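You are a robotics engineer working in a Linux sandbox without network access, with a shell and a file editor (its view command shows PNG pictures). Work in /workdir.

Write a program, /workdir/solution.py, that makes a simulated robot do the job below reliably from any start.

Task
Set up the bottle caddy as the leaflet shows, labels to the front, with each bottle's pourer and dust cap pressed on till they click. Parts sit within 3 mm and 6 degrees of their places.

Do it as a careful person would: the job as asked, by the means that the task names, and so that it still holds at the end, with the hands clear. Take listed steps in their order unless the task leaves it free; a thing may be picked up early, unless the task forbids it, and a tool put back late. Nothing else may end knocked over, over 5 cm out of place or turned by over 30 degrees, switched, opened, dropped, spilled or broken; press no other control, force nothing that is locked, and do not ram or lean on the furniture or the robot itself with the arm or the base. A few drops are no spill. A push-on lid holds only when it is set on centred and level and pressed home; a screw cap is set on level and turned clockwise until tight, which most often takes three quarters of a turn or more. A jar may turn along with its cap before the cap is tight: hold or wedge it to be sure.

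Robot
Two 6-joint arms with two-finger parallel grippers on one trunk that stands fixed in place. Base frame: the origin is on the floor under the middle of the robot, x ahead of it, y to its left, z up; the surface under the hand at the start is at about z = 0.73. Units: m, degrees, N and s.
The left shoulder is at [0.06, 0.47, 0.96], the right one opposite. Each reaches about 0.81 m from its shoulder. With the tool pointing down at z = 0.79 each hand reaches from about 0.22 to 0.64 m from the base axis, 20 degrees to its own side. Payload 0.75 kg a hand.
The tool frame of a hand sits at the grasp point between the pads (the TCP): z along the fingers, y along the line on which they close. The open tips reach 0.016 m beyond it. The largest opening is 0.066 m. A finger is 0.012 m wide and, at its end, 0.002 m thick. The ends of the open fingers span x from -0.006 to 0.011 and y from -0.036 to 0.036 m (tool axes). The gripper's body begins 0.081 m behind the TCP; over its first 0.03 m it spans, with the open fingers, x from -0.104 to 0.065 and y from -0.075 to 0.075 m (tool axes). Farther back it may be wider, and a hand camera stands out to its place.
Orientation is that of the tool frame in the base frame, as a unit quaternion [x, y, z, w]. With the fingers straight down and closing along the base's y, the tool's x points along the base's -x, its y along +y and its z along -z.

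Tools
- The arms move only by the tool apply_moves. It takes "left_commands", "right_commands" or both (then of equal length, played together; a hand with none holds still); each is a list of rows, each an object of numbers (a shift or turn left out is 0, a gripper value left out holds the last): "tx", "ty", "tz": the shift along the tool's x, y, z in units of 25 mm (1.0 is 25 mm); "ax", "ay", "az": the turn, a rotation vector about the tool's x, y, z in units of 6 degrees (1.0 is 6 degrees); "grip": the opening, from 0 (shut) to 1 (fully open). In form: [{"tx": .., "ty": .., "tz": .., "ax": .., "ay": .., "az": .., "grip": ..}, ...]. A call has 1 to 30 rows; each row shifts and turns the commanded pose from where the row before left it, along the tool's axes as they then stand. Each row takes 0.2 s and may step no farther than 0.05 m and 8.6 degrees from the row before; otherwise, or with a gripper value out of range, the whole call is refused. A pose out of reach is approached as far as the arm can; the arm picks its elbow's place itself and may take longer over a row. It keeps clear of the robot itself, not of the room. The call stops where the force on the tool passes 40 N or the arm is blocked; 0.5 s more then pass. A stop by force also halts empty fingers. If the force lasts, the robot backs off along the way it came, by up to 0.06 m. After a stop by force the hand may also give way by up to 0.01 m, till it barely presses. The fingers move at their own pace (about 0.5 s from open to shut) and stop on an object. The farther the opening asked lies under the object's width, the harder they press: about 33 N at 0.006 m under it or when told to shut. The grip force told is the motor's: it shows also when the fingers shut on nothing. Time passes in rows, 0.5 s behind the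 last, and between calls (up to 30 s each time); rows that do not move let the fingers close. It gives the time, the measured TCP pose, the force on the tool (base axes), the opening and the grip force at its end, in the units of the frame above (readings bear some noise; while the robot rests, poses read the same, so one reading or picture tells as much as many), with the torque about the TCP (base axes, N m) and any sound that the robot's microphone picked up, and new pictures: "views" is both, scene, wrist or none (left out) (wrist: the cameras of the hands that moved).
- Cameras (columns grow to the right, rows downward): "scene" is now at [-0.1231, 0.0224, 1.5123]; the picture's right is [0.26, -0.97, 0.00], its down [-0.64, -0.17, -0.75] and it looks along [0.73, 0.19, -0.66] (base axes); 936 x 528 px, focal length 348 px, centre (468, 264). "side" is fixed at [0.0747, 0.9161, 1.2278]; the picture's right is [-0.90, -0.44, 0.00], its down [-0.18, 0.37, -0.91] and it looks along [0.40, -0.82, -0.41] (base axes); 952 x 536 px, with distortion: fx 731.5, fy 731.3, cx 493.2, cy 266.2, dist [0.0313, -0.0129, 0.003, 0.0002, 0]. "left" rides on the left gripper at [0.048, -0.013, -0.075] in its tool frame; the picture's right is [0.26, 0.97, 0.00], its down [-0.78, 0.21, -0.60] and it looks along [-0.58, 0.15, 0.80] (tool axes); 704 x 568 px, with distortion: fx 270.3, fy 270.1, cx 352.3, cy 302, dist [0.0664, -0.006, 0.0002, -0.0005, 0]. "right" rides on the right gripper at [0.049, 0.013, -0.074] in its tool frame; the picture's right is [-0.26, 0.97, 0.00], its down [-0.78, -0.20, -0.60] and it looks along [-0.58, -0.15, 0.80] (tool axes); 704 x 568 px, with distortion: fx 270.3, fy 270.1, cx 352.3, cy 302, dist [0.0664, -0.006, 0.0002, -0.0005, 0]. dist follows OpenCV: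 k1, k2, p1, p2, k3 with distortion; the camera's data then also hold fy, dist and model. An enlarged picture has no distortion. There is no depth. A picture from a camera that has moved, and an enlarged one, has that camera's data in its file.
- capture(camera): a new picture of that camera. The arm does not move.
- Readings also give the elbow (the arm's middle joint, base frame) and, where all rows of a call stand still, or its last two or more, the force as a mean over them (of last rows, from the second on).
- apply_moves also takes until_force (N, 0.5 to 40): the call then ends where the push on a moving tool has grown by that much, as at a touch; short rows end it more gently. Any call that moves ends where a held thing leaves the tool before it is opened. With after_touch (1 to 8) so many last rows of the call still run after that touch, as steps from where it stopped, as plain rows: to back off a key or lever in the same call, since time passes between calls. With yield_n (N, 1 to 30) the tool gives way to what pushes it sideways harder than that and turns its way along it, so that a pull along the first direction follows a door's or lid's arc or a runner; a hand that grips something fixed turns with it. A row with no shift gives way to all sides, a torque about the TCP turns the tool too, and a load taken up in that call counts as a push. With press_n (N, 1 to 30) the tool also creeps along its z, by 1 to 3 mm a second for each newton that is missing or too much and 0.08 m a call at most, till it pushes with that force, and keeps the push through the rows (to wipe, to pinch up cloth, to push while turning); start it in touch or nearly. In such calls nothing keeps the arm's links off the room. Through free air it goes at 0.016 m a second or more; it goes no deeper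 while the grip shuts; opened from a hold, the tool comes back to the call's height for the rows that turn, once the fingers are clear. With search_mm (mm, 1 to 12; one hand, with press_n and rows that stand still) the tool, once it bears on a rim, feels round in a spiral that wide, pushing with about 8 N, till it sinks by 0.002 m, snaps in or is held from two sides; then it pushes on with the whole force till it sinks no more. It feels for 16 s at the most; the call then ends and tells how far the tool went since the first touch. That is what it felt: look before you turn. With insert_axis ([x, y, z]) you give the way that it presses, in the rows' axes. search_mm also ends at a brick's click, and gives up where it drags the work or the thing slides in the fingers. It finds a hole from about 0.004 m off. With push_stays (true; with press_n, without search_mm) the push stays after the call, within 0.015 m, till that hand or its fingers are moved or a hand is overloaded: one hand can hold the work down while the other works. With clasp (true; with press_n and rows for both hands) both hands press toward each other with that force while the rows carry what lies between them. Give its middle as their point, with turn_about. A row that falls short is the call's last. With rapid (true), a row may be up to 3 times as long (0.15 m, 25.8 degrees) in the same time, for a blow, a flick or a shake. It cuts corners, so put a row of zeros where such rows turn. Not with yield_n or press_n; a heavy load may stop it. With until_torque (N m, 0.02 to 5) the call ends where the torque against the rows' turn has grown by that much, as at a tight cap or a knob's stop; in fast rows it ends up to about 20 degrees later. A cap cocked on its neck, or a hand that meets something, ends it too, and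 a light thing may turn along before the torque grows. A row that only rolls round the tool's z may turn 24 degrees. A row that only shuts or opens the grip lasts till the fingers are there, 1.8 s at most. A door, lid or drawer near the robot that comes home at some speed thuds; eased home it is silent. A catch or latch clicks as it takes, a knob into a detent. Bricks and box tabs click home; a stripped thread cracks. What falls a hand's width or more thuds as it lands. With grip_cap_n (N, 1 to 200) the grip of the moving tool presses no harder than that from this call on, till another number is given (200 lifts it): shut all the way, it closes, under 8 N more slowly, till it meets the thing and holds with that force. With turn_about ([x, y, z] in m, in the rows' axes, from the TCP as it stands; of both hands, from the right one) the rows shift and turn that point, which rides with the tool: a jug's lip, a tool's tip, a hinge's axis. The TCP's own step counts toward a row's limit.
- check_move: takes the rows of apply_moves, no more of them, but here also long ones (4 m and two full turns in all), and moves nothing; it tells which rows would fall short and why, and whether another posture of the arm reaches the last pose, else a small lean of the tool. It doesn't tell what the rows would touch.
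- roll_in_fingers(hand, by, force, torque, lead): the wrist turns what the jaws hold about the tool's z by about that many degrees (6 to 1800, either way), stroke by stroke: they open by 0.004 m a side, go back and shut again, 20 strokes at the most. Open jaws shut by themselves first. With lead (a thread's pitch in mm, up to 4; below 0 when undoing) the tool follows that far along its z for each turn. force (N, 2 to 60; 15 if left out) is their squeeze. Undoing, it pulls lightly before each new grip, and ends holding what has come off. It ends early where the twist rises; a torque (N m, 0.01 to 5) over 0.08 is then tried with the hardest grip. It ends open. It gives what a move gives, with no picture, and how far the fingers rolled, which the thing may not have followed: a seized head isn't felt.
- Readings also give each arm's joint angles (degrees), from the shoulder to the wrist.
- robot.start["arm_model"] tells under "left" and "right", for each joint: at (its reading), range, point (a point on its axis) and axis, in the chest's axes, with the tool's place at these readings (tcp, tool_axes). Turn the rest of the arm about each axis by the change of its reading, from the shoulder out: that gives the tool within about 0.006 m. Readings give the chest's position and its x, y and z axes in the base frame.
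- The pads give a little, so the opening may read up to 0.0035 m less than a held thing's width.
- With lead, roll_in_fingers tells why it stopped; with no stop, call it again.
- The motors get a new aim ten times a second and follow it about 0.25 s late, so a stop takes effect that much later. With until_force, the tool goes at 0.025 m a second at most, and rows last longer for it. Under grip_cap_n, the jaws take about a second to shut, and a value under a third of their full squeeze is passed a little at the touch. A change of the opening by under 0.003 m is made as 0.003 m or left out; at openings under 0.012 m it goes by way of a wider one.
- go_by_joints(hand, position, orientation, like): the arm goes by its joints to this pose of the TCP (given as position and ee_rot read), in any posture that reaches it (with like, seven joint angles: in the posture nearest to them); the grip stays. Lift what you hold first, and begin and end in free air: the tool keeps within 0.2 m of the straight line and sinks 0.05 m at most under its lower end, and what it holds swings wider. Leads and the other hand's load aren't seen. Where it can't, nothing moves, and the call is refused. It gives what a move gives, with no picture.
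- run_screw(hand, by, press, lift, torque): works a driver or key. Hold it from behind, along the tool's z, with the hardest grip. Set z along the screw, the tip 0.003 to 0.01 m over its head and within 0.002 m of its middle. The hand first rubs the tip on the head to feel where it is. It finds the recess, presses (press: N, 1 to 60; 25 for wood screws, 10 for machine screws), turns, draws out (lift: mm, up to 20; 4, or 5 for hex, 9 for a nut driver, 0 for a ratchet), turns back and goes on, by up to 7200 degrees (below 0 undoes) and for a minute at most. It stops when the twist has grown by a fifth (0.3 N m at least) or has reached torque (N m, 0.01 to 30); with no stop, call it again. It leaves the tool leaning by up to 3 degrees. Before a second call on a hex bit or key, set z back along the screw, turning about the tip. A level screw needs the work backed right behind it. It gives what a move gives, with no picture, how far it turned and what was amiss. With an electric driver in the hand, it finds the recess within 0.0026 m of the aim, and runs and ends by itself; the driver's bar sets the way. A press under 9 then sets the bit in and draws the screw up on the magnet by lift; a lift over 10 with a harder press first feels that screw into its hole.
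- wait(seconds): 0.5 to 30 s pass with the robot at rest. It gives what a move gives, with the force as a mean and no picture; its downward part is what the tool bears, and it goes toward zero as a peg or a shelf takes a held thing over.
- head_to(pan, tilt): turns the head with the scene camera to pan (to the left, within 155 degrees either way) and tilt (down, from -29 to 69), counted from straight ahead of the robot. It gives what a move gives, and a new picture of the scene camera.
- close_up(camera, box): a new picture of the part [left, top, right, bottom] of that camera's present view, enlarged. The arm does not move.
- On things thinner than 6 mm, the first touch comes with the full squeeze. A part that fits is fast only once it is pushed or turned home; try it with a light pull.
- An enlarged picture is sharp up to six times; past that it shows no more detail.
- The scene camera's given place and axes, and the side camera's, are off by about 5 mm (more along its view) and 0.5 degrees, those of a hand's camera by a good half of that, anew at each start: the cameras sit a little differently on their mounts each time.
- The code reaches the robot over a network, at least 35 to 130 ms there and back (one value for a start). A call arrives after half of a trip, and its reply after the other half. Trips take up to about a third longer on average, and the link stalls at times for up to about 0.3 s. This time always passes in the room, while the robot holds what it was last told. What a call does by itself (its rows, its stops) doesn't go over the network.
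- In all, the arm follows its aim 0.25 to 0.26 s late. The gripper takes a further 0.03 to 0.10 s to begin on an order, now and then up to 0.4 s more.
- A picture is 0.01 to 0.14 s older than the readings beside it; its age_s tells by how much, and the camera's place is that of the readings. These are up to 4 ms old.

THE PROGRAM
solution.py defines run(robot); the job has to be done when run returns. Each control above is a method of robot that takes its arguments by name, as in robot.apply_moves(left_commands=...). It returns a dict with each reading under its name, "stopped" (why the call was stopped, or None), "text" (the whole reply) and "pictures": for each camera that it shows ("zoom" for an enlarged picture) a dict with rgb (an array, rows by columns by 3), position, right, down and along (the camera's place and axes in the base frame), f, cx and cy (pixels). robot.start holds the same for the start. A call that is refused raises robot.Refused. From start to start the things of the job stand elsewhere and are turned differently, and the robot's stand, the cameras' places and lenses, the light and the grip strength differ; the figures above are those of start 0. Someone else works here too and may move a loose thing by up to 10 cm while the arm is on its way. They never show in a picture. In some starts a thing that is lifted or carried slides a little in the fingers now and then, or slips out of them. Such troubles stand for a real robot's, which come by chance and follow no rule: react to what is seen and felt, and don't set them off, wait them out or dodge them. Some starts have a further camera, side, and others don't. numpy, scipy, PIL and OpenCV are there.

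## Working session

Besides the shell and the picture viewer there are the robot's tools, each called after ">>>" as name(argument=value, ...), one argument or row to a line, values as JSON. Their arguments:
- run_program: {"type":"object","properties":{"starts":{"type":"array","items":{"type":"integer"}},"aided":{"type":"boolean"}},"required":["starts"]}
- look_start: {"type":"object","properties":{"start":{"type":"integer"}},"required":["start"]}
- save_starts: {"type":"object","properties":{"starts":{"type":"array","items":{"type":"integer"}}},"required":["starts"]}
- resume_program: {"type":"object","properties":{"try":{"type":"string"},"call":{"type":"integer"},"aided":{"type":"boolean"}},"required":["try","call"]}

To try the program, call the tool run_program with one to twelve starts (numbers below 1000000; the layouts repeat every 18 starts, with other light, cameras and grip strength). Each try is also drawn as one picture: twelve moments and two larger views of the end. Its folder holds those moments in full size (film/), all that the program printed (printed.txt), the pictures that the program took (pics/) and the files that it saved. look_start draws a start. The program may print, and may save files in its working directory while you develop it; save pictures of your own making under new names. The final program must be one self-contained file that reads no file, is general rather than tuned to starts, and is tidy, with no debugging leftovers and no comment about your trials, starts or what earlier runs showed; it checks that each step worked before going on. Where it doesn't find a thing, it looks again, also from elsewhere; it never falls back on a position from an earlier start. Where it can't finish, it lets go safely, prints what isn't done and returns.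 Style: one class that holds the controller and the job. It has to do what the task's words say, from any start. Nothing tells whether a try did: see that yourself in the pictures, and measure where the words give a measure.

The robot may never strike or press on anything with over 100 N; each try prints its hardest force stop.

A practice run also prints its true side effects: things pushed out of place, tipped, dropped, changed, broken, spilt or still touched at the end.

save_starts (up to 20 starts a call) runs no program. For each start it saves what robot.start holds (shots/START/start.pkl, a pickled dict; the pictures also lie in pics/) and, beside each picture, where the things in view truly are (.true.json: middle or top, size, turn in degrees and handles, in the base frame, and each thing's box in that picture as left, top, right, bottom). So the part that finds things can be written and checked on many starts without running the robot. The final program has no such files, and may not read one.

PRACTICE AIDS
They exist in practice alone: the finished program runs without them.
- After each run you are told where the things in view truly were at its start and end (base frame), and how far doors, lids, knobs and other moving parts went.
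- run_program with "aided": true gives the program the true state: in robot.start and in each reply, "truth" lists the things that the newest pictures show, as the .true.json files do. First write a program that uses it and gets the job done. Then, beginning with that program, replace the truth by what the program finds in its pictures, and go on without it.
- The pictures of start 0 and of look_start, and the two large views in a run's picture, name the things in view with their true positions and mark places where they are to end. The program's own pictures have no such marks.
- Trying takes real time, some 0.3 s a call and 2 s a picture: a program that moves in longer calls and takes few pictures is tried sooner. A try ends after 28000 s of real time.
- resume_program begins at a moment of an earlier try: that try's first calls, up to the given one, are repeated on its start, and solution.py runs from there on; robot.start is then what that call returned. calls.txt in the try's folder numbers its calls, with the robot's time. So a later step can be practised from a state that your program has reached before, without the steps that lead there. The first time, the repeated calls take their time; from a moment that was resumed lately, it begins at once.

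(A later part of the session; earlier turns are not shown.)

```bash
cd /workdir && cat src/h_*.py
```

```text
# ---------------------------------------------------------------- the job

PARK = (-36, -29, 124, 0, 86, 0)
CALIBRATION_POSTURES = [(14, 28, 87, 68, 82, -20), (19, 5, 122, 80, 34, -3), (51, 43, 49, 28, 80, 66),
                        (51, 41, 72, -76, 55, 80), (64, 18, 102, -60, 31, 95), (64, 0, 117, -86, 29, 10),
                        (67, 50, 50, -66, 102, 10), (42, 39, 65, -46, 89, -7), (60, 49, 49, -57, 80, -116),
                        (47, 40, 68, -61, 63, -140), (32, 17, 78, -2, 33, -116), (48, -12, 134, -44, 30, -53),
                        (28, 28, 66, 0, 60, 153), (38, 37, 49, 0, 70, 150), (42, 26, 72, 0, 82, 0),
                        (5, 21, 80, 0, 54, -150), (3, 30, 62, 0, 70, 90)]
SURVEY_ZONES = [grid((0.25, 0.72), sides, (0.73, 0.82)) for sides in ((0.08, 0.56), (-0.24, 0.3), (-0.48, 0.0))]
# Where things may be as long as they haven't been found: all over the table, and higher at its back.
UNEXPLORED = [solid(grid((200, 800), (-900, 900), (730, 865))),
              solid(grid((620, 900), (-1200, 1200), [730]), grid((740, 900), (-1200, 1200), [1000]))]
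# A joint rests off its aim by a sag, and trails it by a friction; each is a constant plus a share of its torque.
SAG = np.array([[0, -0.04, 0.2, 0, 0.07, 0], [0, 0.2, 0, 0.75, 0.6, 0]]) * DEG
FRICTION = np.array([[0.15, 0.45, 0.33, 0.15, 0.18, 0.16], [0, 0.085, 0, 0, 0, 0]]) * DEG
# Small errors of place are left to the joints that move most finely.
NIMBLENESS = np.array([0.12, 0.08, 0.15, 1, 1, 0.1])
TOWER = [solid(rings((14.5, 128), (14.5, 143), (7.5, 189)))]
# A part sits firm in the fingers or has slid: the doubt in mm, about the pads, about its axis, and a handicap on the match.
HOLDS = [(0.5, 0.3, 0.7, 0), (1.5, 0.8, 0.7, -0.04), (4, 9, 1.5, -0.17)]
# The merit of a fit from which on a thing counts as being where it was.
STILL_THERE = 0.8
MOST_SETBACKS, MOST_ROUNDS = 8, 70


class Setback(Exception):
    """A step didn't go as it should."""


def make_thing(name, shape, base=None, seat=(0, 0, 0), colour=None):
    """A thing of the job; a part belongs at the seat (mm) on its base. Its pose is None while it is held or not found."""
    return Record(name=name, shape=shape, base=base, seat=frame(np.array(seat) * MM), colour=colour, pose=None,
                  unread=False, seated=False, was_seated=False, clicked=False, setbacks=0)


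class CaddyJob:
    """Drives the robot and keeps track of where the things are."""

    def __init__(self, robot):
        self.robot, self.reply, self.heard = robot, robot.start, ""
        self.errors = {"left": np.zeros(15), "right": np.zeros(15), "scene": np.zeros(6)}
        self.cameras = {name: make_view(robot.start["pictures"][name], name, robot.start) for name in self.errors}
        self.arms = {hand: Record(held=None, load=0.0, astray=False) for hand in SIDES}
        for hand in SIDES:
            self.start_afresh(hand)
        self.leaflet, self.caddy, self.holder = (make_thing(shape.kind, shape)
                                                 for shape in (leaflet_shape(), caddy_shape(), holder_shape()))
        bottles, pourers, caps = [], [], []
        for name, colour in (("green", GREEN), ("red", RED), ("yellow", YELLOW)):
            bottles.append(make_thing(f"{name} bottle", bottle_shape(colour), self.caddy, SQUARE_POCKETS[colour], colour))
            pourers.append(make_thing(f"{name} pourer", pourer_shape(colour), bottles[-1], (0, 0, 108), colour))
            caps.append(make_thing(f"{name} cap", cap_shape(colour), pourers[-1], (0, 0, 57), colour))
        measures = [make_thing(f"{name} measure", measure_shape(radius, height), self.caddy, seat)
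                    for name, (seat, radius, height) in ROUND_POCKETS.items()]
        self.steps = [bottles, pourers, caps, measures]
        self.things = [self.leaflet, self.caddy, self.holder, *bottles, *pourers, *measures, *caps]
        self.plain_bottle, self.clues, self.span = bottle_shape(), [], [0.0, 0.0]

    def call(self, control, **arguments):
        try:
            reply = getattr(self.robot, control)(**arguments)
        except self.robot.Refused as refusal:
            raise Setback(f"{control} was refused: {refusal}") from refusal
        self.reply = {**self.reply, "stopped": None, **reply}
        self.heard += str(reply.get("heard") or "")
        return reply

    # ------------------------------------------------------------ moving

    def joints(self, hand):
        return true_joints(hand, read_pose(self.reply, hand), self.errors[hand])

    def tool(self, hand):
        return tool_pose(hand, self.joints(hand))

    def gap(self, hand):
        return self.reply[f"{hand}_finger_gap"]

    def command_for(self, hand, q):
        """The pose to command so that the joints, for all their sag, come to these angles."""
        sag = SAG[0] + SAG[1] * weight_torques(hand, q, 0) + weight_torques(hand, q, self.arms[hand].load, 0) / STIFFNESS
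        return reading_at(hand, q - sag, self.errors[hand])

    def start_afresh(self, hand):
        """Guesses the arm's command from where it stands, as is needed after a stop."""
        arm = self.arms[hand]
        arm.target = arm.trimmed = arm.aim = self.joints(hand)
        arm.command, arm.trim, arm.trend, arm.astray = self.command_for(hand, arm.aim), np.zeros(6), np.zeros(6), True

    def rows_to(self, hand, pose):
        arm = self.arms[hand]
        start, step = arm.command, difference(pose, arm.command)
        count = 1 + int(max(np.linalg.norm(step[:3]) / 0.048, np.linalg.norm(step[3:]) / (8.4 * DEG)))
        rows = []
        for share in np.arange(1, count + 1) / count:
            pose = nudged(start, share * step)
            row = difference(inverse(arm.command) @ pose, np.eye(4)) / np.repeat([25 * MM, 6 * DEG], 3)
            rows.append(dict(zip(("tx", "ty", "tz", "ax", "ay", "az"), map(float, row))))
            arm.command = pose
        return rows

    def drive(self, hand, aims, rest=1):
        """Commands these joint angles one after the other."""
        rows = [row for q in aims for row in self.rows_to(hand, self.command_for(hand, q))]
        self.arms[hand].aim = aims[-1]
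        rows += [{}] * rest
        for first in range(0, len(rows), 30):
            if self.call("apply_moves", **{f"{hand}_commands": rows[first:first + 30]})["stopped"]:
                self.start_afresh(hand)
                raise Setback(f"the {hand} arm stopped: {self.reply['stopped']}")

    def follow(self, hand, path, rest=1):
        """Takes the joints along a path, aiming ahead by what their friction holds them back."""
        arm, aims = self.arms[hand], []
        for q in path:
            arm.trend = np.clip(arm.trend + (q + arm.trim - arm.trimmed) / (0.15 * DEG), -1, 1)
            arm.target, arm.trimmed = q, q + arm.trim
            aims.append(arm.trimmed + arm.trend * (FRICTION[0] + FRICTION[1] * abs(weight_torques(hand, q, arm.load))))
        self.drive(hand, aims, rest)

    def travel(self, hand, goal, obstacles):
        """Goes to a posture around the obstacles."""
        arm = self.arms[hand]
        route = find_route(hand, arm.target, goal, self.gap(hand), arm.held, obstacles)
        if route is None:
            raise Setback(f"the {hand} arm has no clear way")
        arm.trim = np.zeros(6)
        self.follow(hand, paced(hand, route, 0.02 if arm.held else 0.035), rest=2)

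    def slide(self, hand, pose, stride=6 * MM):
        """Goes to a pose near by in a straight line."""
        start = tool_pose(hand, self.arms[hand].target)
        step = difference(pose, start)
        shares = np.linspace(0, 1, 2 + int(np.linalg.norm(step * np.repeat([1, 0.2], 3)) / stride))[1:]
        self.follow(hand, joints_for(hand, np.array([nudged(start, share * step) for share in shares])))

    def correction(self, hand, point, miss, care_for_height):
        """The change of the joints that moves a point, which rides with the tool, by miss."""
        pose, points, axes = linkage(hand, self.joints(hand))
        slope = np.cross(axes, carry(pose, point) - points).T * NIMBLENESS
        slack = np.diag([1, 1, 1 / care_for_height ** 2]) * 0.015 ** 2
        return NIMBLENESS * (slope.T @ np.linalg.solve(slope @ slope.T + slack, np.clip(miss, -4 * MM, 4 * MM)))

    def settle(self, hand, pose, point, tolerance=0.5 * MM, stride=6 * MM, tries=10):
        """Slides to the pose and trims the aim until a point that rides with the tool is straight over or under its place.

        Returns how much too high the point is."""
        for _ in range(tries):
            self.slide(hand, pose, stride)
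            miss = carry(pose, point) - carry(self.tool(hand), point)
            if np.linalg.norm(miss[:2]) < tolerance:
                break
            self.arms[hand].trim += 0.7 * self.correction(hand, point, miss * (1, 1, 0), 0.2)
        return -miss[2]

    def descend(self, hand, pose, point, tolerance, stride=6 * MM):
        """Comes down to the pose in two stages, the second allowing for the height by which the first was missed.

        Returns the pose as it had to be aimed."""
        excess = self.settle(hand, shifted(pose, 8 * MM * EZ), point, 2 * tolerance, stride)
        aim = shifted(pose, -np.clip(excess, -5 * MM, 6 * MM) * EZ)
        self.settle(hand, aim, point, tolerance, stride)
        return aim

    def grip(self, hand, gap):
        row = {"grip": float(np.clip(gap / WIDEST, 0, 1))}
        if self.call("apply_moves", **{f"{hand}_commands": [row, row]})["stopped"]:
            self.start_afresh(hand)

    def swing(self, hand, q):
        """Lets the robot find its own way to a posture high over the table. After that its command is known."""
        pose = self.command_for(hand, q)
        self.call("go_by_joints", hand=hand, position=pose[:3, 3].tolist(),
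                  orientation=Rotation.from_matrix(pose[:3, :3]).as_quat().tolist(),
                  like=np.insert(posture(hand, q / DEG) / DEG, 2, 0).tolist())
        self.start_afresh(hand)
        if not self.reply["stopped"]:
            self.arms[hand].command, self.arms[hand].astray = pose, False

    def park(self, hand, obstacles):
        """Takes the arm out of the way and out of the scene camera's view; a held bottle stays upright."""
        arm, goal = self.arms[hand], posture(hand, PARK)
        if arm.held and arm.held.shape.kind == "bottle":
            goal = levelled(hand, np.array([goal] * 3), arm.held.pose[:3, 2])[0][1]
        if abs(arm.target - goal).max() > 5 * DEG:
            self.travel(hand, goal, obstacles)
        if arm.astray:
            self.swing(hand, goal)

    # ------------------------------------------------------------ what stands where

    def solids(self, *but):
        """The solids of all things whose place is known, held ones included."""
        poses = [(thing, thing.pose) for thing in self.things if thing.pose is not None]
        poses += [(arm.held.thing, self.tool(hand) @ arm.held.pose) for hand, arm in self.arms.items() if arm.held]
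        return [part for thing, pose in poses if not any(thing is other for other in but)
                for part in placed(thing.shape.solids, pose)]

    def obstacles(self, *but):
        """What the arms keep clear of. To either side of the job's things, the table counts as taken by other things."""
        result = FIXTURES + self.solids(*but, *(arm.held.thing for arm in self.arms.values() if arm.held))
        for side, edge in zip((-1, 1), np.array(self.span) / MM):
            foot, top, far = (edge + side * distance for distance in (70, 160, 1200))
            result += [solid(grid((200, 900), (foot, far), [730]), grid((200, 900), (top, far), [850])),
                       solid(grid((620, 900), (top, far), [730]), grid((740, 900), (top, far), [1000]))]
        return result

    def seat(self, thing):
        if thing.base.pose is None:
            raise Setback(f"the {thing.base.name} isn't found")
        return thing.base.pose @ thing.seat

    def note(self, thing, pose):
        """Notes where a thing was seen (None: not where it was); what is seated on it goes with it."""
        thing.pose, thing.seated = pose, False
        if pose is not None:
            self.span = [min(self.span[0], pose[1, 3]), max(self.span[1], pose[1, 3])]
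            if thing.base and thing.base.pose is not None:
                off = inverse(self.seat(thing)) @ pose
                alignment = off.diagonal()[:3].min() if thing.shape.turns else off[2, 2]
                thing.seated = np.linalg.norm(off[:3, 3]) < 4.5 * MM and alignment > np.cos(10 * DEG)
                thing.clicked &= thing.seated
        for part in self.things:
            if part.base is thing and part.seated:
                self.note(part, None if pose is None else self.seat(part))

    # ------------------------------------------------------------ seeing

    def aimed(self, view):
        """Puts the view's camera where it truly was, and notes what of the robot may stand in its way."""
        view.pose, view.white = camera_pose(view, self.errors[view.camera]), self.cameras[view.camera].white
        view.screens = []
        for hand in SIDES:
            pose, points, _ = linkage(hand, true_joints(hand, view.readings[hand], self.errors[hand]))
            view.screens += placed(hand_solids(view.gaps[hand]), pose)
            if hand != view.camera:
                knots = [*points[1:4], pose[:3, 3] - 0.14 * pose[:3, 2]]
                view.screens += [solid(*(knot / MM + grid(*[(-32, 32)] * 3) for knot in pair))
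                                 for pair in itertools.pairwise(knots)] + placed([solid(*sections(HAND_CAMERA))], pose)
        return view

    def look(self, camera, points=None):
        """A new picture, enlarged around the points if there are any."""
        if points is not None:
            lens = self.cameras[camera]
            lens.readings = {hand: read_pose(self.reply, hand) for hand in SIDES}
            lens.pose, size = camera_pose(lens, self.errors[camera]), np.array(lens.rgb.shape[1::-1])
            shares = np.clip(project(lens, points) / size, 0, 1)
            half = max(np.ptp(shares, axis=0).max() / 2, 1 / 12)
            if half < 0.42:
                middle = np.clip((shares.min(0) + shares.max(0)) / 2, half, 1 - half)
                box = np.r_[(middle - half) * size, (middle + half) * size].astype(int).tolist()
                picture = self.call("close_up", camera=camera, box=box)["pictures"]["zoom"]
                return self.aimed(make_view(picture, camera, self.reply))
        return self.aimed(make_view(self.call("capture", camera=camera)["pictures"][camera], camera, self.reply))

    def close_looks(self, cameras, *subjects):
        """Enlarged pictures of the subjects, each a shape and its pose."""
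        corners = np.vstack([carry(pose, shape.corners) for shape, pose in subjects])
        points = (corners[:, None] + 12 * MM * np.vstack([np.eye(3), -np.eye(3)])).reshape(-1, 3)
        return [self.look(camera, points) for camera in cameras]
< truncated lines 265-427 >
... a part with a grip that leads on to one of the goals. Returns where to bring it next."""
        shape, up = thing.shape, hover_height(thing.shape) * EZ
        legs = list(transfers(shape, thing.pose, goals, self.obstacles(thing)))
        if not legs:
            raise Setback(f"no grip brings the {thing.name} to its place")
        leg, planned = legs[min(skip, len(legs) - 1)], squared(shape, thing.pose)
        hand, arm = leg.hand, self.arms[leg.hand]
        self.grip(hand, shape.grasp.opening)
        self.travel(hand, joints_for(hand, shifted(leg.take, up)), self.obstacles())
        self.confirm(hand, thing, self.close_looks([hand, "scene"], (shape, thing.pose)), 3)
        take = squared(shape, thing.pose) @ inverse(leg.held.pose)
        change = difference(squared(shape, thing.pose), planned)
        if np.linalg.norm(change[:3]) > 8 * MM or np.linalg.norm(change[3:]) > 15 * DEG:
            raise Setback(f"the {thing.name} needs another grip")
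        aim = self.descend(hand, take, shape.grasp.pads, 0.7 * MM)
        self.grip(hand, 0)
        grip = inverse(self.tool(hand)) @ squared(shape, thing.pose)
        if abs(self.gap(hand) + 1.3 * MM - shape.grasp.width) > 3.5 * MM:
            raise Setback(f"the fingers missed the {thing.name}")
        grip = shifted(grip, -carry(grip, shape.grasp.point)[1] * EY)
        arm.held = Record(thing=thing, shape=shape, pose=grip, taken=grip)
        arm.load = 2.0 if shape.kind == "bottle" else 0.0
        self.note(thing, None)
        thing.clicked = thing.was_seated = thing.unread = False
        self.slide(hand, shifted(take, up), 4 * MM)
        self.check_grip(hand)
        return leg.stop

    def bring(self, hand, stops):
        """Carries the held part to hover over one of the stops. Returns that stop and the tool's pose for it."""
        arm = self.arms[hand]
        for stop, tool in ways_down(hand, arm.held, stops, arm.target, self.obstacles()):
            goal = joints_for(hand, shifted(tool, hover_height(arm.held.shape) * EZ))
            if find_route(hand, arm.target, goal, self.gap(hand), arm.held, self.obstacles()) is not None:
                self.travel(hand, goal, self.obstacles())
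                return stop, tool
        raise Setback(f"the {arm.held.thing.name} can't be brought there as it is held")

    def line_up(self, hand, stops=None):
        """Hovers with the held part over its seat, or over one of the stops, as both are seen to be from there."""
        held = self.arms[hand].held
        thing, base = held.thing, held.thing.base
        for _ in range(4):
            stop, tool = self.bring(hand, stops or [self.seat(thing)])
            planned = tool @ held.pose
            subjects = [(held.shape, self.tool(hand) @ held.pose)] + ([] if stops else [(base.shape, base.pose)])
            views = self.close_looks([hand, "scene"], *subjects)
            self.check_hold(hand, views)
            if not stops:
                self.confirm(hand, base, views, 1.5)
                planned = self.seat(thing) @ inverse(stop) @ planned
            change = difference(planned @ inverse(held.pose), tool)
            if np.linalg.norm(change[:3]) < 5 * MM and np.linalg.norm(change[3:]) < 4 * DEG:
                return planned
        raise Setback(f"the {thing.name} doesn't keep still in the fingers")

    def height(self, hand, pose):
        """How far the held part is above this pose."""
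        self.check_grip(hand)
        return (self.tool(hand) @ self.arms[hand].held.pose)[2, 3] - pose[2, 3]

    def land(self, hand, pose, aim, height):
        """Lowers the held part until it is within this height of the pose, or bears on something; aim is the tool's pose there."""
        for beyond in np.arange(0, 8, 2.5) * MM:
            self.slide(hand, shifted(aim, -beyond * EZ), 2.5 * MM)
            if self.height(hand, pose) < height:
                return

    def wiggle(self, hand, pose, height):
        """Circles with a part that has caught on something, and twists a square one, until it sinks under this height.

        Tells whether it did."""
        arm, held = self.arms[hand], self.arms[hand].held
        tool, trim = tool_pose(hand, arm.target), arm.trim.copy()
        for count, offset in enumerate(rings((1.5, 0), (2.5, 0), (3.5, 0), count=7) * MM):
            if self.height(hand, pose) < height:
                return True
            twist = about(EZ, held.shape.turns * np.sin(count * np.pi / 2) * (2 + count / 4) * DEG)
            twisted = joints_for(hand, tool @ held.pose @ frame(axes=twist) @ inverse(held.pose))
            arm.trim = trim + twisted - arm.target + self.correction(hand, held.pose[:3, 3], offset, 1)
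            self.follow(hand, [arm.target])
        arm.trim = trim
        return False

    def enter(self, hand, pose):
        """Lowers the held part into its seat, feeling around where it catches on the rim."""
        held = self.arms[hand].held
        tip, entry = held.pose[:3, 3], held.shape.entry
        above = (entry + 4 * MM) * EZ
        for offset in np.vstack([np.zeros(3), 2 * MM * spokes(3, held.thing.setbacks / 2)]):
            aim = self.descend(hand, shifted(pose @ inverse(held.pose), above + offset), tip, 0.5 * MM)
            for depth in np.arange(3, 16, 3) * MM:
                self.settle(hand, shifted(aim, -depth * EZ), tip, 0.3 * MM, 2.5 * MM, tries=1)
            if self.wiggle(hand, pose, entry - 7 * MM):
                break
        else:
            raise Setback(f"the {held.thing.name} doesn't enter its seat")
        loose = 0 if held.thing.base is self.caddy else 4 * MM
        self.land(hand, pose, shifted(aim, -above), loose + 1 * MM)
        if not self.wiggle(hand, pose, loose + 3.5 * MM):
            raise Setback(f"the {held.thing.name} sticks above its seat")

    def ease_off(self, hand):
        """Takes the aim back to where the arm stands, so that it no longer presses on anything."""
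        arm, q = self.arms[hand], self.joints(hand)
        arm.target, arm.trimmed, arm.trim, arm.trend = q, q, np.zeros(6), np.zeros(6)
        self.drive(hand, np.linspace(arm.aim, q, 4)[1:])

    def press(self, hand, point):
        """Pushes straight down, harder and harder, until there is a click. Tells whether there was one."""
        q, start, trim = self.joints(hand), carry(self.tool(hand), point), np.zeros(6)
        for force in np.arange(12, 39, 2.0):
            if "snap" in self.heard:
                break
            self.drive(hand, [q + trim + weight_torques(hand, q, force, 0) / STIFFNESS])
            miss = start - carry(self.tool(hand), point)
            if miss[2] > 8 * MM or np.linalg.norm(miss[:2]) > 6 * MM or np.linalg.norm(self.reply[f"{hand}_force"]) > 37:
                break
            trim += 0.7 * self.correction(hand, point, miss * (1, 1, 0), 1)
        return "snap" in self.heard

    def let_go(self, hand):
        """Opens the fingers and rises clear of the part."""
        arm = self.arms[hand]
        shape, arm.load = arm.held.shape, 0.0
        self.ease_off(hand)
        tool, arm.held = self.tool(hand), None
        self.grip(hand, shape.grasp.opening)
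        self.slide(hand, shifted(tool, hover_height(shape) * EZ))

    def set_down(self, hand, stops):
        """Leaves the held part on the table."""
        held = self.arms[hand].held
        pose = self.line_up(hand, stops)
        aim = self.descend(hand, shifted(pose @ inverse(held.pose), 5 * MM * EZ), held.pose[:3, 3], 1.2 * MM)
        self.land(hand, pose, shifted(aim, -5 * MM * EZ), -1.5 * MM)
        self.note(held.thing, pose)
        self.let_go(hand)
        self.confirm(hand, held.thing, self.close_looks([hand, "scene"], (held.shape, pose)), 3)

    def insert(self, hand):
        """Puts the held part on its seat; a pourer or a cap is pressed on in the same grip."""
        thing, pose = self.arms[hand].held.thing, self.line_up(hand)
        self.heard = ""
        self.enter(hand, pose)
        clicked = thing.base is not self.caddy and self.press(hand, thing.shape.grasp.pads)
        self.note(thing, self.seat(thing))
        self.let_go(hand)
        thing.clicked, thing.was_seated = clicked and "pop" not in self.heard, True
        self.inspect(hand, thing)

    def inspect(self, hand, thing):
        """Looks whether a part is on its seat."""
        views = self.close_looks([hand, "scene"], (thing.shape, thing.pose), (thing.base.shape, thing.base.pose))
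        self.confirm(hand, thing.base, views, 1.5)
        self.confirm(hand, thing, views, 1.5)

    def press_home(self, thing):
        """Presses a pourer or cap that sits loosely on its seat with the fingertips: on the collar, or on the top."""
        shape, seat = thing.shape, self.seat(thing)
        gap, top = (14 * MM, 35 * MM) if shape.kind == "pourer" else (0, 24 * MM)
        tilts = np.arange(-54, 55, 6)[:, None] * DEG
        axes, tips = tool_axes(HEADINGS, tilts), (16 * EZ + (2.5 + 5 * np.sign(tilts)) * EX) * MM
        tools = frame(carry(seat, top * EZ) - np.einsum("thij,tj->thi", axes, tips), axes)
        costs = np.array([tool_costs(hand, shape, tools, self.obstacles(thing)) for hand in SIDES])
        if not np.isfinite(costs.min()):
            raise Setback(f"no hand gets at the {thing.name} to press it")
        side, tilt, heading = np.unravel_index(costs.argmin(), costs.shape)
        hand, tool, up = list(SIDES)[side], tools[tilt, heading], hover_height(shape) * EZ
        self.grip(hand, shape.grasp.opening)
        self.travel(hand, joints_for(hand, shifted(tool, up)), self.obstacles())
        self.inspect(hand, thing)
        tool = shifted(tool, thing.pose[:3, 3] - seat[:3, 3])
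        aim = self.descend(hand, shifted(tool, 5 * MM * EZ), tips[tilt], 0.6 * MM)
        self.grip(hand, gap)
        self.heard = ""
        self.slide(hand, shifted(aim, -7 * MM * EZ), 2 * MM)
        thing.clicked = self.press(hand, tips[tilt])
        self.ease_off(hand)
        self.slide(hand, shifted(tool, 6 * MM * EZ))
        self.grip(hand, shape.grasp.opening)
        self.slide(hand, shifted(tool, up))
        self.inspect(hand, thing)
        if not thing.clicked:
            raise Setback(f"the {thing.name} didn't click")

    def back_off(self):
        """After a setback: frees empty fingers, and lifts the hands straight out of whatever they are close to."""
        for hand, arm in self.arms.items():
            with contextlib.suppress(Setback):
                self.check_grip(hand)
            with contextlib.suppress(Setback):
                if not arm.held and self.reply[f"{hand}_grasp_force"] > 3:
                    self.grip(hand, self.gap(hand) + 16 * MM)
                if abs(arm.target - posture(hand, PARK)).max() > 5 * DEG:
                    self.slide(hand, tool_pose(hand, raised(hand, arm.target, self.tool(hand)[2, 3] + 45 * MM, 0)))

    # ------------------------------------------------------------ the steps

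    def move(self, thing, goals=None, skip=0):
        """Brings a part one leg nearer to its seat, or to one of the goals."""
        seat = self.seat(thing)
        stop = seat if self.holding(thing) else self.pick(thing, goals or [seat], skip)
        hand = self.holding(thing)
        arm = self.arms[hand]
        if not ways_down(hand, arm.held, [stop], arm.target, self.obstacles()) or stop is seat and goals:
            self.put_aside(hand)
        elif stop is seat:
            self.insert(hand)
        else:
            self.set_down(hand, [stop])

    def put_aside(self, hand):
        """Leaves the held part on any free spot of the table."""
        self.set_down(hand, [stop for stop, _ in relay_stops(self.arms[hand].held.shape, True, self.obstacles())])

    def done(self, thing):
        return thing.seated and (thing.base is self.caddy or thing.clicked)

    def shut_in(self):
        """The parts that can be taken now, but no longer once the bottles stand in the caddy with all that goes on them."""
        towers = [part for bottle in self.steps[0] for part in placed(TOWER + bottle.shape.solids, self.seat(bottle))]
        return [thing for step in self.steps[1:] for thing in step if thing.pose is not None and not thing.seated
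                and grasp_costs(thing.shape, thing.pose, self.obstacles(thing, *self.steps[0]) + towers).min()
                > grasp_costs(thing.shape, thing.pose, self.obstacles(thing)).min() + RELAY_COST]

    def advance(self, thing):
        """Does the next thing that a part needs."""
        for hand, arm in self.arms.items():
            if arm.held and (arm.held.thing is not thing or thing.setbacks % 3 == 2):
                return self.put_aside(hand)
        if thing.shape.kind == "bottle" and not thing.setbacks:
            for other in self.shut_in():
                return self.move(other, [frame(spot) for spot in free_spots(self.obstacles())])
        if thing.unread:
            return self.move(thing, [frame(spot, about(EZ, -55 * DEG)) for spot in free_spots(self.obstacles())])
        return self.press_home(thing) if thing.seated else self.move(thing, skip=3 * (thing.setbacks // 2))

    def next_part(self):
        """The part to see to next: of the first step that isn't complete, and one that hasn't been given up."""
        for step in self.steps:
            due = [thing for thing in step if not self.done(thing)]
            if due:
                def rank(thing):
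                    return thing.setbacks // 2, self.seat(thing)[1, 3] * (1 if thing.base is self.caddy else -1)

                return min((thing for thing in due if thing.setbacks < MOST_SETBACKS and thing.base.pose is not None),
                           key=rank, default=None)
        return None

    def work(self):
        self.search(self.calibrate(), self.things)
        thing = self.caddy
        for _ in range(MOST_ROUNDS):
            try:
                self.survey([self.caddy, thing])
                thing = self.next_part()
                if not thing:
                    return
                if thing.pose is None and not self.holding(thing):
                    raise Setback(f"the {thing.name} isn't found")
                self.advance(thing)
            except Setback as setback:
                print(f"Trying again: {setback}.")
                thing.setbacks += 1
                self.back_off()

    def run(self):
        try:
            self.work()
        except Setback as setback:
            print(f"Giving up: {setback}.")
        for hand, arm in self.arms.items():
            with contextlib.suppress(Setback):
                if arm.held:
                    self.put_aside(hand)
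                self.park(hand, self.obstacles())
        undone = [thing.name for step in self.steps for thing in step if not self.done(thing)]
        print(f"Not done: {', '.join(undone)}." if undone else "The caddy is set up.")


def run(robot):
    CaddyJob(robot).run()
```

```bash
cd /workdir && sed -n 262,430p src/h_job1.py
```

```text
        corners = np.vstack([carry(pose, shape.corners) for shape, pose in subjects])
        points = (corners[:, None] + 12 * MM * np.vstack([np.eye(3), -np.eye(3)])).reshape(-1, 3)
        return [self.look(camera, points) for camera in cameras]

    def calibrate(self):
        """Looks at the table from many postures, learns from it how arms and cameras are off, and returns the views."""
        for hand in SIDES:
            self.swing(hand, posture(hand, PARK))
        self.cameras["scene"] = make_view(self.call("head_to", pan=0, tilt=50)["pictures"]["scene"], "scene", self.reply)
        views = [self.look("scene", zone) for zone in SURVEY_ZONES]
        for hand in SIDES:
            for angles in CALIBRATION_POSTURES:
                self.travel(hand, posture(hand, angles), FIXTURES + UNEXPLORED)
                views.append(self.look(hand))
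            self.park(hand, FIXTURES + UNEXPLORED)
        self.errors, _, agreeing = adjust_bundle(views)
        if min(agreeing["left"], agreeing["right"]) < 6 or not agreeing["scene"]:
            raise Setback("the cameras' views don't agree")
        views, table = list(map(self.aimed, views)), grid(np.linspace(0.25, 0.6, 15), np.linspace(-0.35, 0.35, 29), [TABLE])
        for camera, lens in self.cameras.items():
            lens.white = np.median(np.vstack([sample(view.rgb, project(view, table)[None])[0][in_sight(view, table, [])]
                                              for view in views if view.camera == camera]), axis=0) / WOOD
        self.level(list(map(self.aimed, views)))
        for hand, arm in self.arms.items():
            arm.target = arm.trimmed = self.joints(hand)
        return list(map(self.aimed, views))

    def level(self, views):
        """The views fix all heights but for a common offset; this takes that from the caddy, which stands on the table."""
        shape = self.caddy.shape
        fits = [fit(views, shape, pose, resting_doubt(shape, pose, 6, 5), [])
                for poses in guesses(shape, colour_maps(views, []), self.floors(self.caddy)) for pose in poses]
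        best = max(filter(None, fits), key=lambda found: found.match, default=None)
        if not best:
            raise Setback("the caddy isn't found")
        for error in (self.errors["scene"], *(self.errors[hand][SHIFT] for hand in SIDES)):
            error[2] -= best.pose[2, 3] - TABLE

    def floors(self, thing):
        """The heights at which a thing may rest, each with the cells where it may."""
        if not thing.base:
            return [(0, True)]
        holder, caddy = (footprint([] if under.pose is None else placed(under.shape.solids, under.pose))
                         for under in (self.holder, self.caddy))
        floors = [(8 * MM, holder), (0, ~holder & ~caddy & (AREA[..., 0] < 0.8)), (36 * MM, caddy), (24 * MM, holder | caddy)]
        return floors[thing.shape.kind != "pourer":]

    def find(self, thing, views):
        """Searches the views for a thing: on the seat where it was left, and wherever its colours are."""
        shape, screens = thing.shape, self.solids()
        if thing.was_seated and thing.base.pose is not None:
            found = best_fit(views, shape, [self.seat(thing)], 1.5, screens)
            if found:
                return found.pose
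        explained = self.solids(self.holder, self.caddy) if shape.kind in ("pourer", "cap") else screens
        model, bottles = self.plain_bottle if shape.kind == "bottle" else shape, []
        for poses in guesses(model, colour_maps(views, explained), self.floors(thing)):
            known = any(np.linalg.norm(carry(poses[0] - other.pose, shape.middle)[:2]) < 35 * MM for other in bottles)
            if known or not best_fit(views, model, poses, 6, screens, least=0.75):
                continue
            closer = views + self.close_looks(["scene"], (model, poses[0]))
            found, colour = best_fit(closer, model, poses, 6, screens, least=0.85), thing.colour
            if found and model is not shape:
                colour, found.pose = read_label(closer, found.pose, screens)
                bottles += [Record(pose=found.pose, match=found.match, colour=colour)] * int(found.merit > 1)
            found = found and colour == thing.colour and best_fit(closer, shape, look_alikes(shape, found.pose), 2, screens)
            if found:
                return found.pose
        unread = max((other for other in bottles if not other.colour), key=lambda other: other.match, default=None)
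        thing.unread = bool(unread)
        return unread and unread.pose

    def lookouts(self, needed):
        """Where else to look: at the sides of bottles whose labels haven't been read, and down on the whole table."""
        for thing in filter(lambda thing: thing.unread, self.things):
            pose = thing.pose
            for side in (-EY, EX, -EX):
                if thing.unread:
                    yield carry(pose, (65 * EZ + 23 * side) * MM), pose[:3, :3] @ side, 0.19
        for point in grid((0.58, 0.36), (0.35, 0.05, -0.25), [TABLE + 0.05]):
            if any(map(self.lost, needed)):
                yield point, EZ, 0.26

    def search(self, views, needed):
        """Finds the things whose places aren't known; as long as a needed one is missing, a hand looks from elsewhere."""
        for lookout in itertools.chain([None], self.lookouts(needed)):
            if lookout:
                obstacles = self.obstacles() + UNEXPLORED[:1 if self.leaflet.pose is not None else 2]
                screens = self.solids(*(thing for thing in self.things if thing.unread))
                options = [option for hand in SIDES if not self.arms[hand].held
                           for option in vantages(self.cameras[hand], *lookout, screens, obstacles)]
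                if not options:
                    continue
                _, hand, q = max(options, key=lambda option: option[0])
                self.grip(hand, WIDEST)
                self.travel(hand, q, obstacles)
                views = views + [self.look(hand)]
                self.park(hand, obstacles)
            for thing in self.things:
                if thing.unread:
                    thing.pose, thing.unread = None, False
            for thing in filter(self.lost, self.things):
                self.note(thing, self.find(thing, views))

    def survey(self, needed):
        """Checks with the scene camera that all things still are where they were, and searches for those that aren't."""
        for hand in SIDES:
            self.park(hand, self.obstacles())
        views, needed = [self.look("scene", zone) for zone in SURVEY_ZONES], list(needed)
        for thing in [thing for thing in self.things if thing.pose is not None]:
            if thing.pose is not None:
                found = fit(views, thing.shape, thing.pose, resting_doubt(thing.shape, thing.pose, 1.5), self.solids(thing))
                if found and found.sight > 0.5 and found.merit < STILL_THERE:
                    self.note(thing, None)
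            needed.append(thing)
        views, self.clues = views + self.clues, []
        self.search(views, needed)

    def confirm(self, hand, thing, views, shift_mm):
        """Measures anew where a thing is that the hand has come up to."""
        shape, screens = thing.shape, self.solids(thing)
        poses = look_alikes(shape, thing.pose) if thing.base else [thing.pose]
        found = best_fit(views, shape, poses, shift_mm, screens, least=STILL_THERE)
        aside = best_fit(views, shape, poses, 9, screens)
        if aside and (not found or aside.match > found.match + 0.1):
            found = aside
        if found and shape.kind == "bottle":
            colour, labelled = read_label(views, found.pose, screens)
            if colour and (colour != thing.colour or labelled[:3, 1] @ found.pose[:3, 1] < 0.5):
                found = None
        self.note(thing, found and found.pose)
        if not found:
            self.clues = [self.look(hand)]
            raise Setback(f"the {thing.name} isn't where it was")

    # ------------------------------------------------------------ handling parts

    def holding(self, thing):
        """The hand that holds the thing, if one does."""
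        return next((hand for hand, arm in self.arms.items() if arm.held and arm.held.thing is thing), None)

    def lost(self, thing):
        return thing.pose is None and not self.holding(thing)

    def check_grip(self, hand):
        arm = self.arms[hand]
        if arm.held and self.gap(hand) < arm.held.shape.grasp.width - 6 * MM:
            name, arm.held, arm.load = arm.held.thing.name, None, 0.0
            raise Setback(f"the {name} isn't in the fingers")

    def check_hold(self, hand, views):
        """Measures how the part sits in the fingers: as it was taken or last seen, or slid along and turned about the pads."""
        self.check_grip(hand)
        held, tool = self.arms[hand].held, self.tool(hand)
        fits = []
        for pose, (shift, pitch, roll, odds) in itertools.product(np.unique([tool @ held.taken, tool @ held.pose], axis=0), HOLDS):
            to_origin = lever(pose[:3, 3] - carry(tool, held.shape.grasp.pads))
            doubt = spread((shift, 0.4, shift), (0.4, pitch, 0.4), tool[:3, :3]) + spread(0, (0, 0, roll), pose[:3, :3])
            found = fit(views, held.shape, pose, to_origin @ doubt @ to_origin.T, self.solids(held.thing))
            if found and abs(carry(inverse(tool) @ found.pose, held.shape.grasp.point)[1]) < 2.5 * MM:
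                fits.append((found.match + odds, found.pose))
        if fits:
            held.pose = inverse(tool) @ max(fits, key=lambda entry: entry[0])[1]

    def pick(self, thing, goals, skip):
        """Takes a part with a grip that leads on to one of the goals. Returns where to bring it next."""
        shape, up = thing.shape, hover_height(thing.shape) * EZ
        legs = list(transfers(shape, thing.pose, goals, self.obstacles(thing)))
        if not legs:
```

```bash
cd /workdir && cat src/g_plan.py src/c_arm.py
```

```text
# ---------------------------------------------------------------- clearance, routes and grasps

FIXTURES = [solid(grid((0, 1200), (-1200, 1200), (600, 726))), solid(grid((-200, 178), (-620, 620), (700, 835)))]
AMPLE = 25 * MM


def clearance(hand, path, balls, obstacles):
    """For each set of joint angles, how far the forearm and the balls (tool axes) stay from the obstacles."""
    poses, points, _ = linkage(hand, np.asarray(path))
    elbow, wrist = points[:, 2], points[:, 3]
    arm = np.concatenate([np.linspace(elbow, wrist, 8, axis=1), carry(poses, [-0.155 * EZ])], axis=1)
    centres = np.concatenate([carry(poses, balls[:, :3]), arm], axis=1)
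    radii = np.r_[balls[:, 3], np.full(9, 48 * MM)]
    result = np.full(len(poses), AMPLE)
    x, y, z = np.moveaxis(centres, 2, 0).copy()
    for obstacle in obstacles:
        low, high = obstacle.corners.min(0)[:, None] - AMPLE - radii, obstacle.corners.max(0)[:, None] + AMPLE + radii
        step, ball = np.nonzero((z < high[2]) & (x > low[0]) & (x < high[0]) & (y > low[1]) & (y < high[1]))
        depth = obstacle.planes[:, :3] @ centres[step, ball].T + obstacle.planes[:, 3:]
        np.minimum.at(result, step, depth.max(0) - radii[ball])
    return result


def raised(hand, q, height, back):
    """The posture with the tool turned the same way, at least at this height, and nearer to the shoulder."""
    pose = tool_pose(hand, q)
    wrist = pose[:3, 3] - WRIST_TO_TCP * pose[:3, 2] - SHOULDER[hand]
    up, out = wrist[2] + max(0, height - pose[2, 3]), np.hypot(*wrist[:2])
    pull = out - np.clip(out - back, 0.22, np.sqrt(max(0.578 ** 2 - up ** 2, 0.05)))
    return np.clip(joints_for(hand, shifted(pose, np.r_[-pull * unit(wrist[:2]), up - wrist[2]])),
                   JOINT_LOW - 3 * DEG, JOINT_HIGH + 3 * DEG)


def levelled(hand, path, upward):
    """The path with the wrist bent so that the given direction (tool axes) keeps pointing up, and the lean left."""
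    path = path.copy()
    for _ in range(8):
        poses, _, axes = linkage(hand, path)
        up = poses[:, :3, :3] @ upward
        slope = np.cross(axes[:, 3:], up[:, None])
        step = np.linalg.solve(slope @ slope.transpose(0, 2, 1) + 0.03 * np.eye(3), slope @ (EZ - up)[..., None])
        path[1:-1, 3:] += np.clip(step[1:-1, :, 0], -0.3, 0.3)
        path[1:-1] = np.clip(path[1:-1], JOINT_LOW - 6 * DEG, JOINT_HIGH + 4 * DEG)
    return path, np.arccos(min(up[:, 2].min(), 1))


def find_route(hand, start, goal, gap, held, obstacles):
    """The lowest path of joint angles that keeps well clear, else the one that keeps clearest; None if none does."""
    ends, balls = np.array([start, goal]), hand_balls(round(gap, 3))
    if held:
        balls = np.vstack([balls, np.pad(carry(held.pose, held.shape.corners), ((0, 0), (0, 1)))])
    at_ends, places = clearance(hand, ends, balls, obstacles), tool_pose(hand, ends)[:, :2, 3]
    best, least_lack = None, 12 * MM
    for back, height in itertools.product((0, 0.06, 0.14, -0.08), (0, 0.82, 0.86, 0.9, 0.94, 0.98, 1.02, 1.06, 1.11)):
        corners = [start, *(raised(hand, q, height, pull) for q, pull in ((start, 0), (start, back), (goal, back), (goal, 0))), goal]
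        path = np.vstack([np.linspace(a, b, 2 + int(abs((b - a) * (4, 4, 3, 1, 1.5, 1)).max() / (4 * DEG)))
                          for a, b in itertools.pairwise(corners)])
        if held and held.shape.kind == "bottle":
            path, lean = levelled(hand, path, held.pose[:3, 2])
            if lean > 22 * DEG:
                continue
        away = np.linalg.norm(tool_pose(hand, path)[:, None, :2, 3] - places, axis=2)
        wanted = np.minimum((at_ends - 1 * MM + 0.2 * away).min(1), 18 * MM)
        room = clearance(hand, path, balls, obstacles)
        lack = (wanted - room).max()
        if lack < least_lack and room.min() > min(0, at_ends.min() - 1 * MM):
            best, least_lack = path, lack
        if least_lack <= 0:
            break
    return best


def paced(hand, path, stride):
    """The path cut into steps of at most this length, which begin and end gently."""
    poses = tool_pose(hand, path)
    effort = np.maximum(np.linalg.norm(np.diff(poses[:, :3, 3], axis=0), axis=1), 0.22 * abs(np.diff(path, axis=0)).max(1))
    covered = np.r_[0, np.cumsum(effort + 1e-9)]
    count = int(covered[-1] / stride) + 4
    speed = np.minimum(np.minimum(np.arange(1, count + 1), np.arange(count, 0, -1)), 3)
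    return np.transpose([np.interp(np.cumsum(speed) / speed.sum() * covered[-1], covered, angles) for angles in path.T])


TILTS, HEADINGS = np.arange(-19, 21) * 9 * DEG, np.arange(24) * 15 * DEG
RELAY_COST = 5.0


def grasp_poses(shape):
    """The tool's pose in the part's frame for each tilt and heading."""
    axes = tool_axes(HEADINGS, TILTS[:, None])
    return frame(shape.grasp.point - axes @ shape.grasp.pads, axes)


def hover_height(shape):
    return max(shape.corners[:, 2].max() - shape.grasp.point[2] + 24 * MM, shape.entry + 18 * MM)


def squared(shape, pose):
    """A round part's pose, rolled about its axis till its y is level."""
    if shape.turns:
        return pose
    axis = pose[:3, 2]
    x = unit(np.cross(EY if abs(axis[2]) > 0.95 else np.cross(EZ, axis), axis))
    return frame(pose[:3, 3], np.c_[x, np.cross(axis, x), axis])


def tool_costs(hand, shape, tools, obstacles):
    """How awkward it is to take or leave the part with the tool in each of these poses; infinite where impossible."""
    costs, level = np.full(tools.shape[:-2], np.inf), (abs(tools[..., 2, 1]) < 0.12) & (tools[..., 2, 2] < -0.05)
    low, high = (joints_for(hand, shifted(tools[level], lift * EZ)) for lift in (0, hover_height(shape)))
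    room = np.minimum(joint_room(low), joint_room(high)) * (abs(high - low).max(1) < 35 * DEG)
    clear, reached = np.zeros(len(room)), room > 0
    clear[reached] = np.minimum(*(clearance(hand, q[reached], hand_balls(shape.grasp.opening), obstacles) for q in (low, high)))
    lean = np.arccos(np.clip(-tools[level][:, 2, 2], -1, 1))
    cost = (lean / (35 * DEG)) ** 2 + 3 * ramp(-room, -12 * DEG, 0) ** 2 + 6 * ramp(-clear, -10 * MM, 0) ** 2
    costs[level] = np.where(clear > 0, cost + 0.1 * (low[:, 3] ** 2 + low[:, 5] ** 2), np.inf)
    return costs


def grasp_costs(shape, pose, obstacles):
    """The costs of having the part in this pose, for each hand, tilt and heading."""
    return np.array([tool_costs(hand, shape, squared(shape, pose) @ grasp_poses(shape), obstacles) for hand in SIDES])


def free_spots(obstacles):
    """Places on the table, between the arms, with room around them."""
    cells = grid(np.arange(0.27, 0.46, 0.03), np.arange(-0.3, 0.31, 0.03), [TABLE])
    room = np.min([(np.c_[cells + 0.01 * EZ, np.ones(len(cells))] @ part.planes.T).max(1)
                   for part in obstacles if part.corners[:, 2].max() > TABLE], axis=0)
    wishes = np.vstack([grid((0.3, 0.39), (-0.12, 0, 0.12), [TABLE]), grid([0.33], (-0.27, 0.27), [TABLE])])
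    best = np.unique([(np.linalg.norm(cells - wish, axis=1) + 2 * np.maximum(0.08 - room, 0) + (room < 0.05)).argmin()
                      for wish in wishes])
    return cells[best[room[best] >= 0.05]]


def relay_stops(shape, lying, obstacles):
    """The ways to leave the part on a free spot of the table for a new grip, with their costs."""
    for spot in free_spots(obstacles):
        costs = grasp_costs(shape, frame(spot), obstacles)
        for count, yaw in enumerate(HEADINGS if shape.turns else [0]):
            yield frame(spot, about(EZ, yaw)), np.roll(costs, -count, axis=2)
        for yaw in HEADINGS[::3] if lying and not shape.turns else []:
            pose = resting(shape, spot, about(EZ, yaw) @ about(EY, 90 * DEG))
            yield pose, grasp_costs(shape, pose, obstacles)


def transfers(shape, pose, goals, obstacles):
    """The first legs of the ways, direct or by relays, to bring a part to one of the goals; the best come first."""
    def any_heading(costs):
        return costs if shape.turns else costs.min(-1, keepdims=True)

    start = grasp_costs(shape, pose, obstacles)
    stops = [(goal, grasp_costs(shape, goal, obstacles)) for goal in goals]
    if min((any_heading(start) + costs).min() for _, costs in stops) > start.min() + RELAY_COST / 2:
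        stops += relay_stops(shape, pose[2, 2] < 0.5, obstacles)
    tables = any_heading(np.array([costs for _, costs in stops]))
    to_go = np.where(np.arange(len(stops)) < len(goals), 0, np.inf)[:, None, None, None]
    for _ in range(3):
        onward = tables + (tables + to_go).min(0)
        to_go[len(goals):] = onward[len(goals):].min((1, 2, 3), keepdims=True) + RELAY_COST
    total, via = start + (tables + to_go).min(0), np.broadcast_to((tables + to_go).argmin(0), start.shape)
    for hand, tilt, heading in zip(*np.unravel_index(np.argsort(total, axis=None)[:40], total.shape)):
        if np.isfinite(total[hand, tilt, heading]):
            grip = grasp_poses(shape)[tilt, heading]
            yield Record(hand=list(SIDES)[hand], take=squared(shape, pose) @ grip, stop=stops[via[hand, tilt, heading]][0],
                         held=Record(shape=shape, pose=inverse(grip)))


def ways_down(hand, held, stops, near, obstacles):
    """The stops at which the hand can leave what it holds, each with the tool's pose; the best come first."""
    rolls = frame(axes=about(EZ, np.zeros(1) if held.shape.turns else np.arange(72) * 5 * DEG))
    tools = np.array(stops)[:, None] @ rolls @ inverse(held.pose)
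    costs = tool_costs(hand, held.shape, tools, obstacles) + 0.5 * np.tanh(5 * abs(joints_for(hand, tools) - near).max(-1))
    order = zip(*np.unravel_index(np.argsort(costs, axis=None)[:12], costs.shape))
    return [(stops[stop], tools[stop, roll]) for stop, roll in order if np.isfinite(costs[stop, roll])]


def vantages(lens, point, toward, distance, screens, obstacles):
    """Postures from which a hand's camera sees the point from about that direction: (merit, hand, joint angles)."""
    ways = unit(spokes(12)[:, None] + np.tan(np.array([30, 42, 55, 68, 82]) * DEG)[:, None] * EZ).reshape(-1, 3)
    ways = ways[[not hidden(point + distance * way, point[None], screens, 2 * MM)[0] for way in ways]]
    axes = tool_axes(HEADINGS, np.arange(-60, 61, 15)[:, None] * DEG).reshape(-1, 3, 3)
    tools = frame(point + distance * ways[:, None] - axes @ lens.mount[:3, 3], axes).reshape(-1, 4, 4)
    q, local = joints_for(lens.camera, tools), np.einsum("nji,nj->ni", tools[:, :3, :3], point - tools[:, :3, 3])
    central = unit(local - lens.mount[:3, 3]) @ lens.mount[:3, 2]
    usable = (joint_room(q) > 0) & (central > 0.76) & ~hidden(lens.mount[:3, 3], local, hand_solids(WIDEST), 12 * MM)
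    merit = np.repeat(ways @ toward, len(axes)) + 0.3 * central
    best = np.flatnonzero(usable)[np.argsort(-merit[usable])[:600]]
    best = best[clearance(lens.camera, q[best], hand_balls(WIDEST), obstacles) > 18 * MM]
    return [(merit[k], lens.camera, q[k]) for k in best[:1]]


# ---------------------------------------------------------------- the arms
# The functions here take one set of joint angles (or one pose) or a whole stack of them.

SIDES = {"left": 1, "right": -1}
SHOULDER = {hand: np.array([0.06, 0.47 * side, 0.96]) for hand, side in SIDES.items()}
UPPER_ARM, FOREARM, WRIST_TO_TCP = 0.305853, 0.3, 0.19974
ELBOW_CRANK = np.arctan2(0.05955, 0.3)
# The ranges that are used: inside the joints' limits, and short of a straight elbow or wrist.
JOINT_LOW = np.array([-110, -60, 44, -150, 18, -166]) * DEG
JOINT_HIGH = np.array([110, 66, 160, 150, 119, 166]) * DEG
STIFFNESS = np.array([140, 240, 300, 78, 90, 20])
# How an arm differs from its readings: the joints' zeros, a shift of the tool, the camera's mount.
ZEROS, SHIFT, MOUNT = slice(0, 6), slice(6, 9), slice(9, 15)
ARM_ERROR_SIGMA = np.repeat([1.5 * DEG, 3 * DEG, 8 * MM, 3 * MM, 0.3 * DEG], 3)


def tool_axes(heading, tilt):
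    """The fingers point down, leaning by tilt toward the heading."""
    return about(EZ, heading) @ about(EY, np.pi - tilt)


def posture(hand, degrees):
    """Joint angles of either arm from those of the right one."""
    return np.array(degrees) * DEG * np.where([1, 0, 0, 1, 0, 1], -SIDES[hand], 1)


def linkage(hand, q):
    """The tool's pose, a point on each joint's axis, and the axes."""
    q = np.moveaxis(q, -1, 0)
    plane = about(EZ, q[0])
    elbow = SHOULDER[hand] + UPPER_ARM * (plane @ about(EY, q[1] + ELBOW_CRANK))[..., 2]
    forearm = plane @ about(EY, q[1] + q[2]) @ about(EZ, q[3])
    wrist = elbow + FOREARM * forearm[..., 2]
    axes = forearm @ about(EY, q[4]) @ about(EZ, q[5])
    shoulder = np.broadcast_to(SHOULDER[hand], elbow.shape)
    return (frame(wrist + WRIST_TO_TCP * axes[..., 2], axes),
            np.stack([shoulder, shoulder, elbow, wrist, wrist, wrist], -2),
            np.stack([plane[..., 2], plane[..., 1], plane[..., 1], forearm[..., 2], forearm[..., 1], axes[..., 2]], -2))


def tool_pose(hand, q):
    return linkage(hand, q)[0]


def joints_for(hand, pose):
    """Inverse kinematics, elbow up; toward a pose out of reach the arm is stretched."""
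    axes = pose[..., :3, :3]
    x, y, z = np.moveaxis(pose[..., :3, 3] - WRIST_TO_TCP * axes[..., 2] - SHOULDER[hand], -1, 0)
    bend = np.arccos(np.clip((x * x + y * y + z * z - UPPER_ARM ** 2 - FOREARM ** 2) / (2 * UPPER_ARM * FOREARM), -1, 1))
    lean = np.arctan2(np.hypot(x, y), z) - np.arctan2(FOREARM * np.sin(bend), UPPER_ARM + FOREARM * np.cos(bend))
    rest = np.swapaxes(about(EZ, np.arctan2(y, x)) @ about(EY, lean + bend), -1, -2) @ axes
    return np.stack([np.arctan2(y, x), lean - ELBOW_CRANK, bend + ELBOW_CRANK,
                     np.arctan2(rest[..., 1, 2], rest[..., 0, 2]), np.arccos(np.clip(rest[..., 2, 2], -1, 1)),
                     np.arctan2(rest[..., 2, 1], -rest[..., 2, 0])], -1)


def joint_room(q):
    return np.minimum(q - JOINT_LOW, JOINT_HIGH - q).min(-1)


def weight_torques(hand, q, load, links=1.0):
    """What a load (N) at the TCP and the links' own weight put on each joint."""
    pose, points, axes = linkage(hand, q)
    _, shoulder, elbow, wrist = np.moveaxis(points, -2, 0)[:4]
    weights = [(1, 8 * links, (shoulder + elbow) / 2), (2, 7 * links, (elbow + wrist) / 2),
               (5, 9 * links, wrist + 0.07 * pose[..., :3, 2]), (5, load, pose[..., :3, 3])]
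    return sum(weight * ((place[..., None, :] - points) * np.cross(axes, EZ)).sum(-1) * (np.arange(6) <= last)
               for last, weight, place in weights)


def read_pose(reply, hand):
    return frame(reply[f"{hand}_position"], Rotation.from_quat(reply[f"{hand}_ee_rot"]).as_matrix())


def true_joints(hand, reading, error):
    return joints_for(hand, shifted(reading, error[SHIFT])) + error[ZEROS]


def reading_at(hand, q, error):
    """The pose that the robot reads when its joints truly stand at q."""
    return shifted(tool_pose(hand, q - error[ZEROS]), -error[SHIFT])
```

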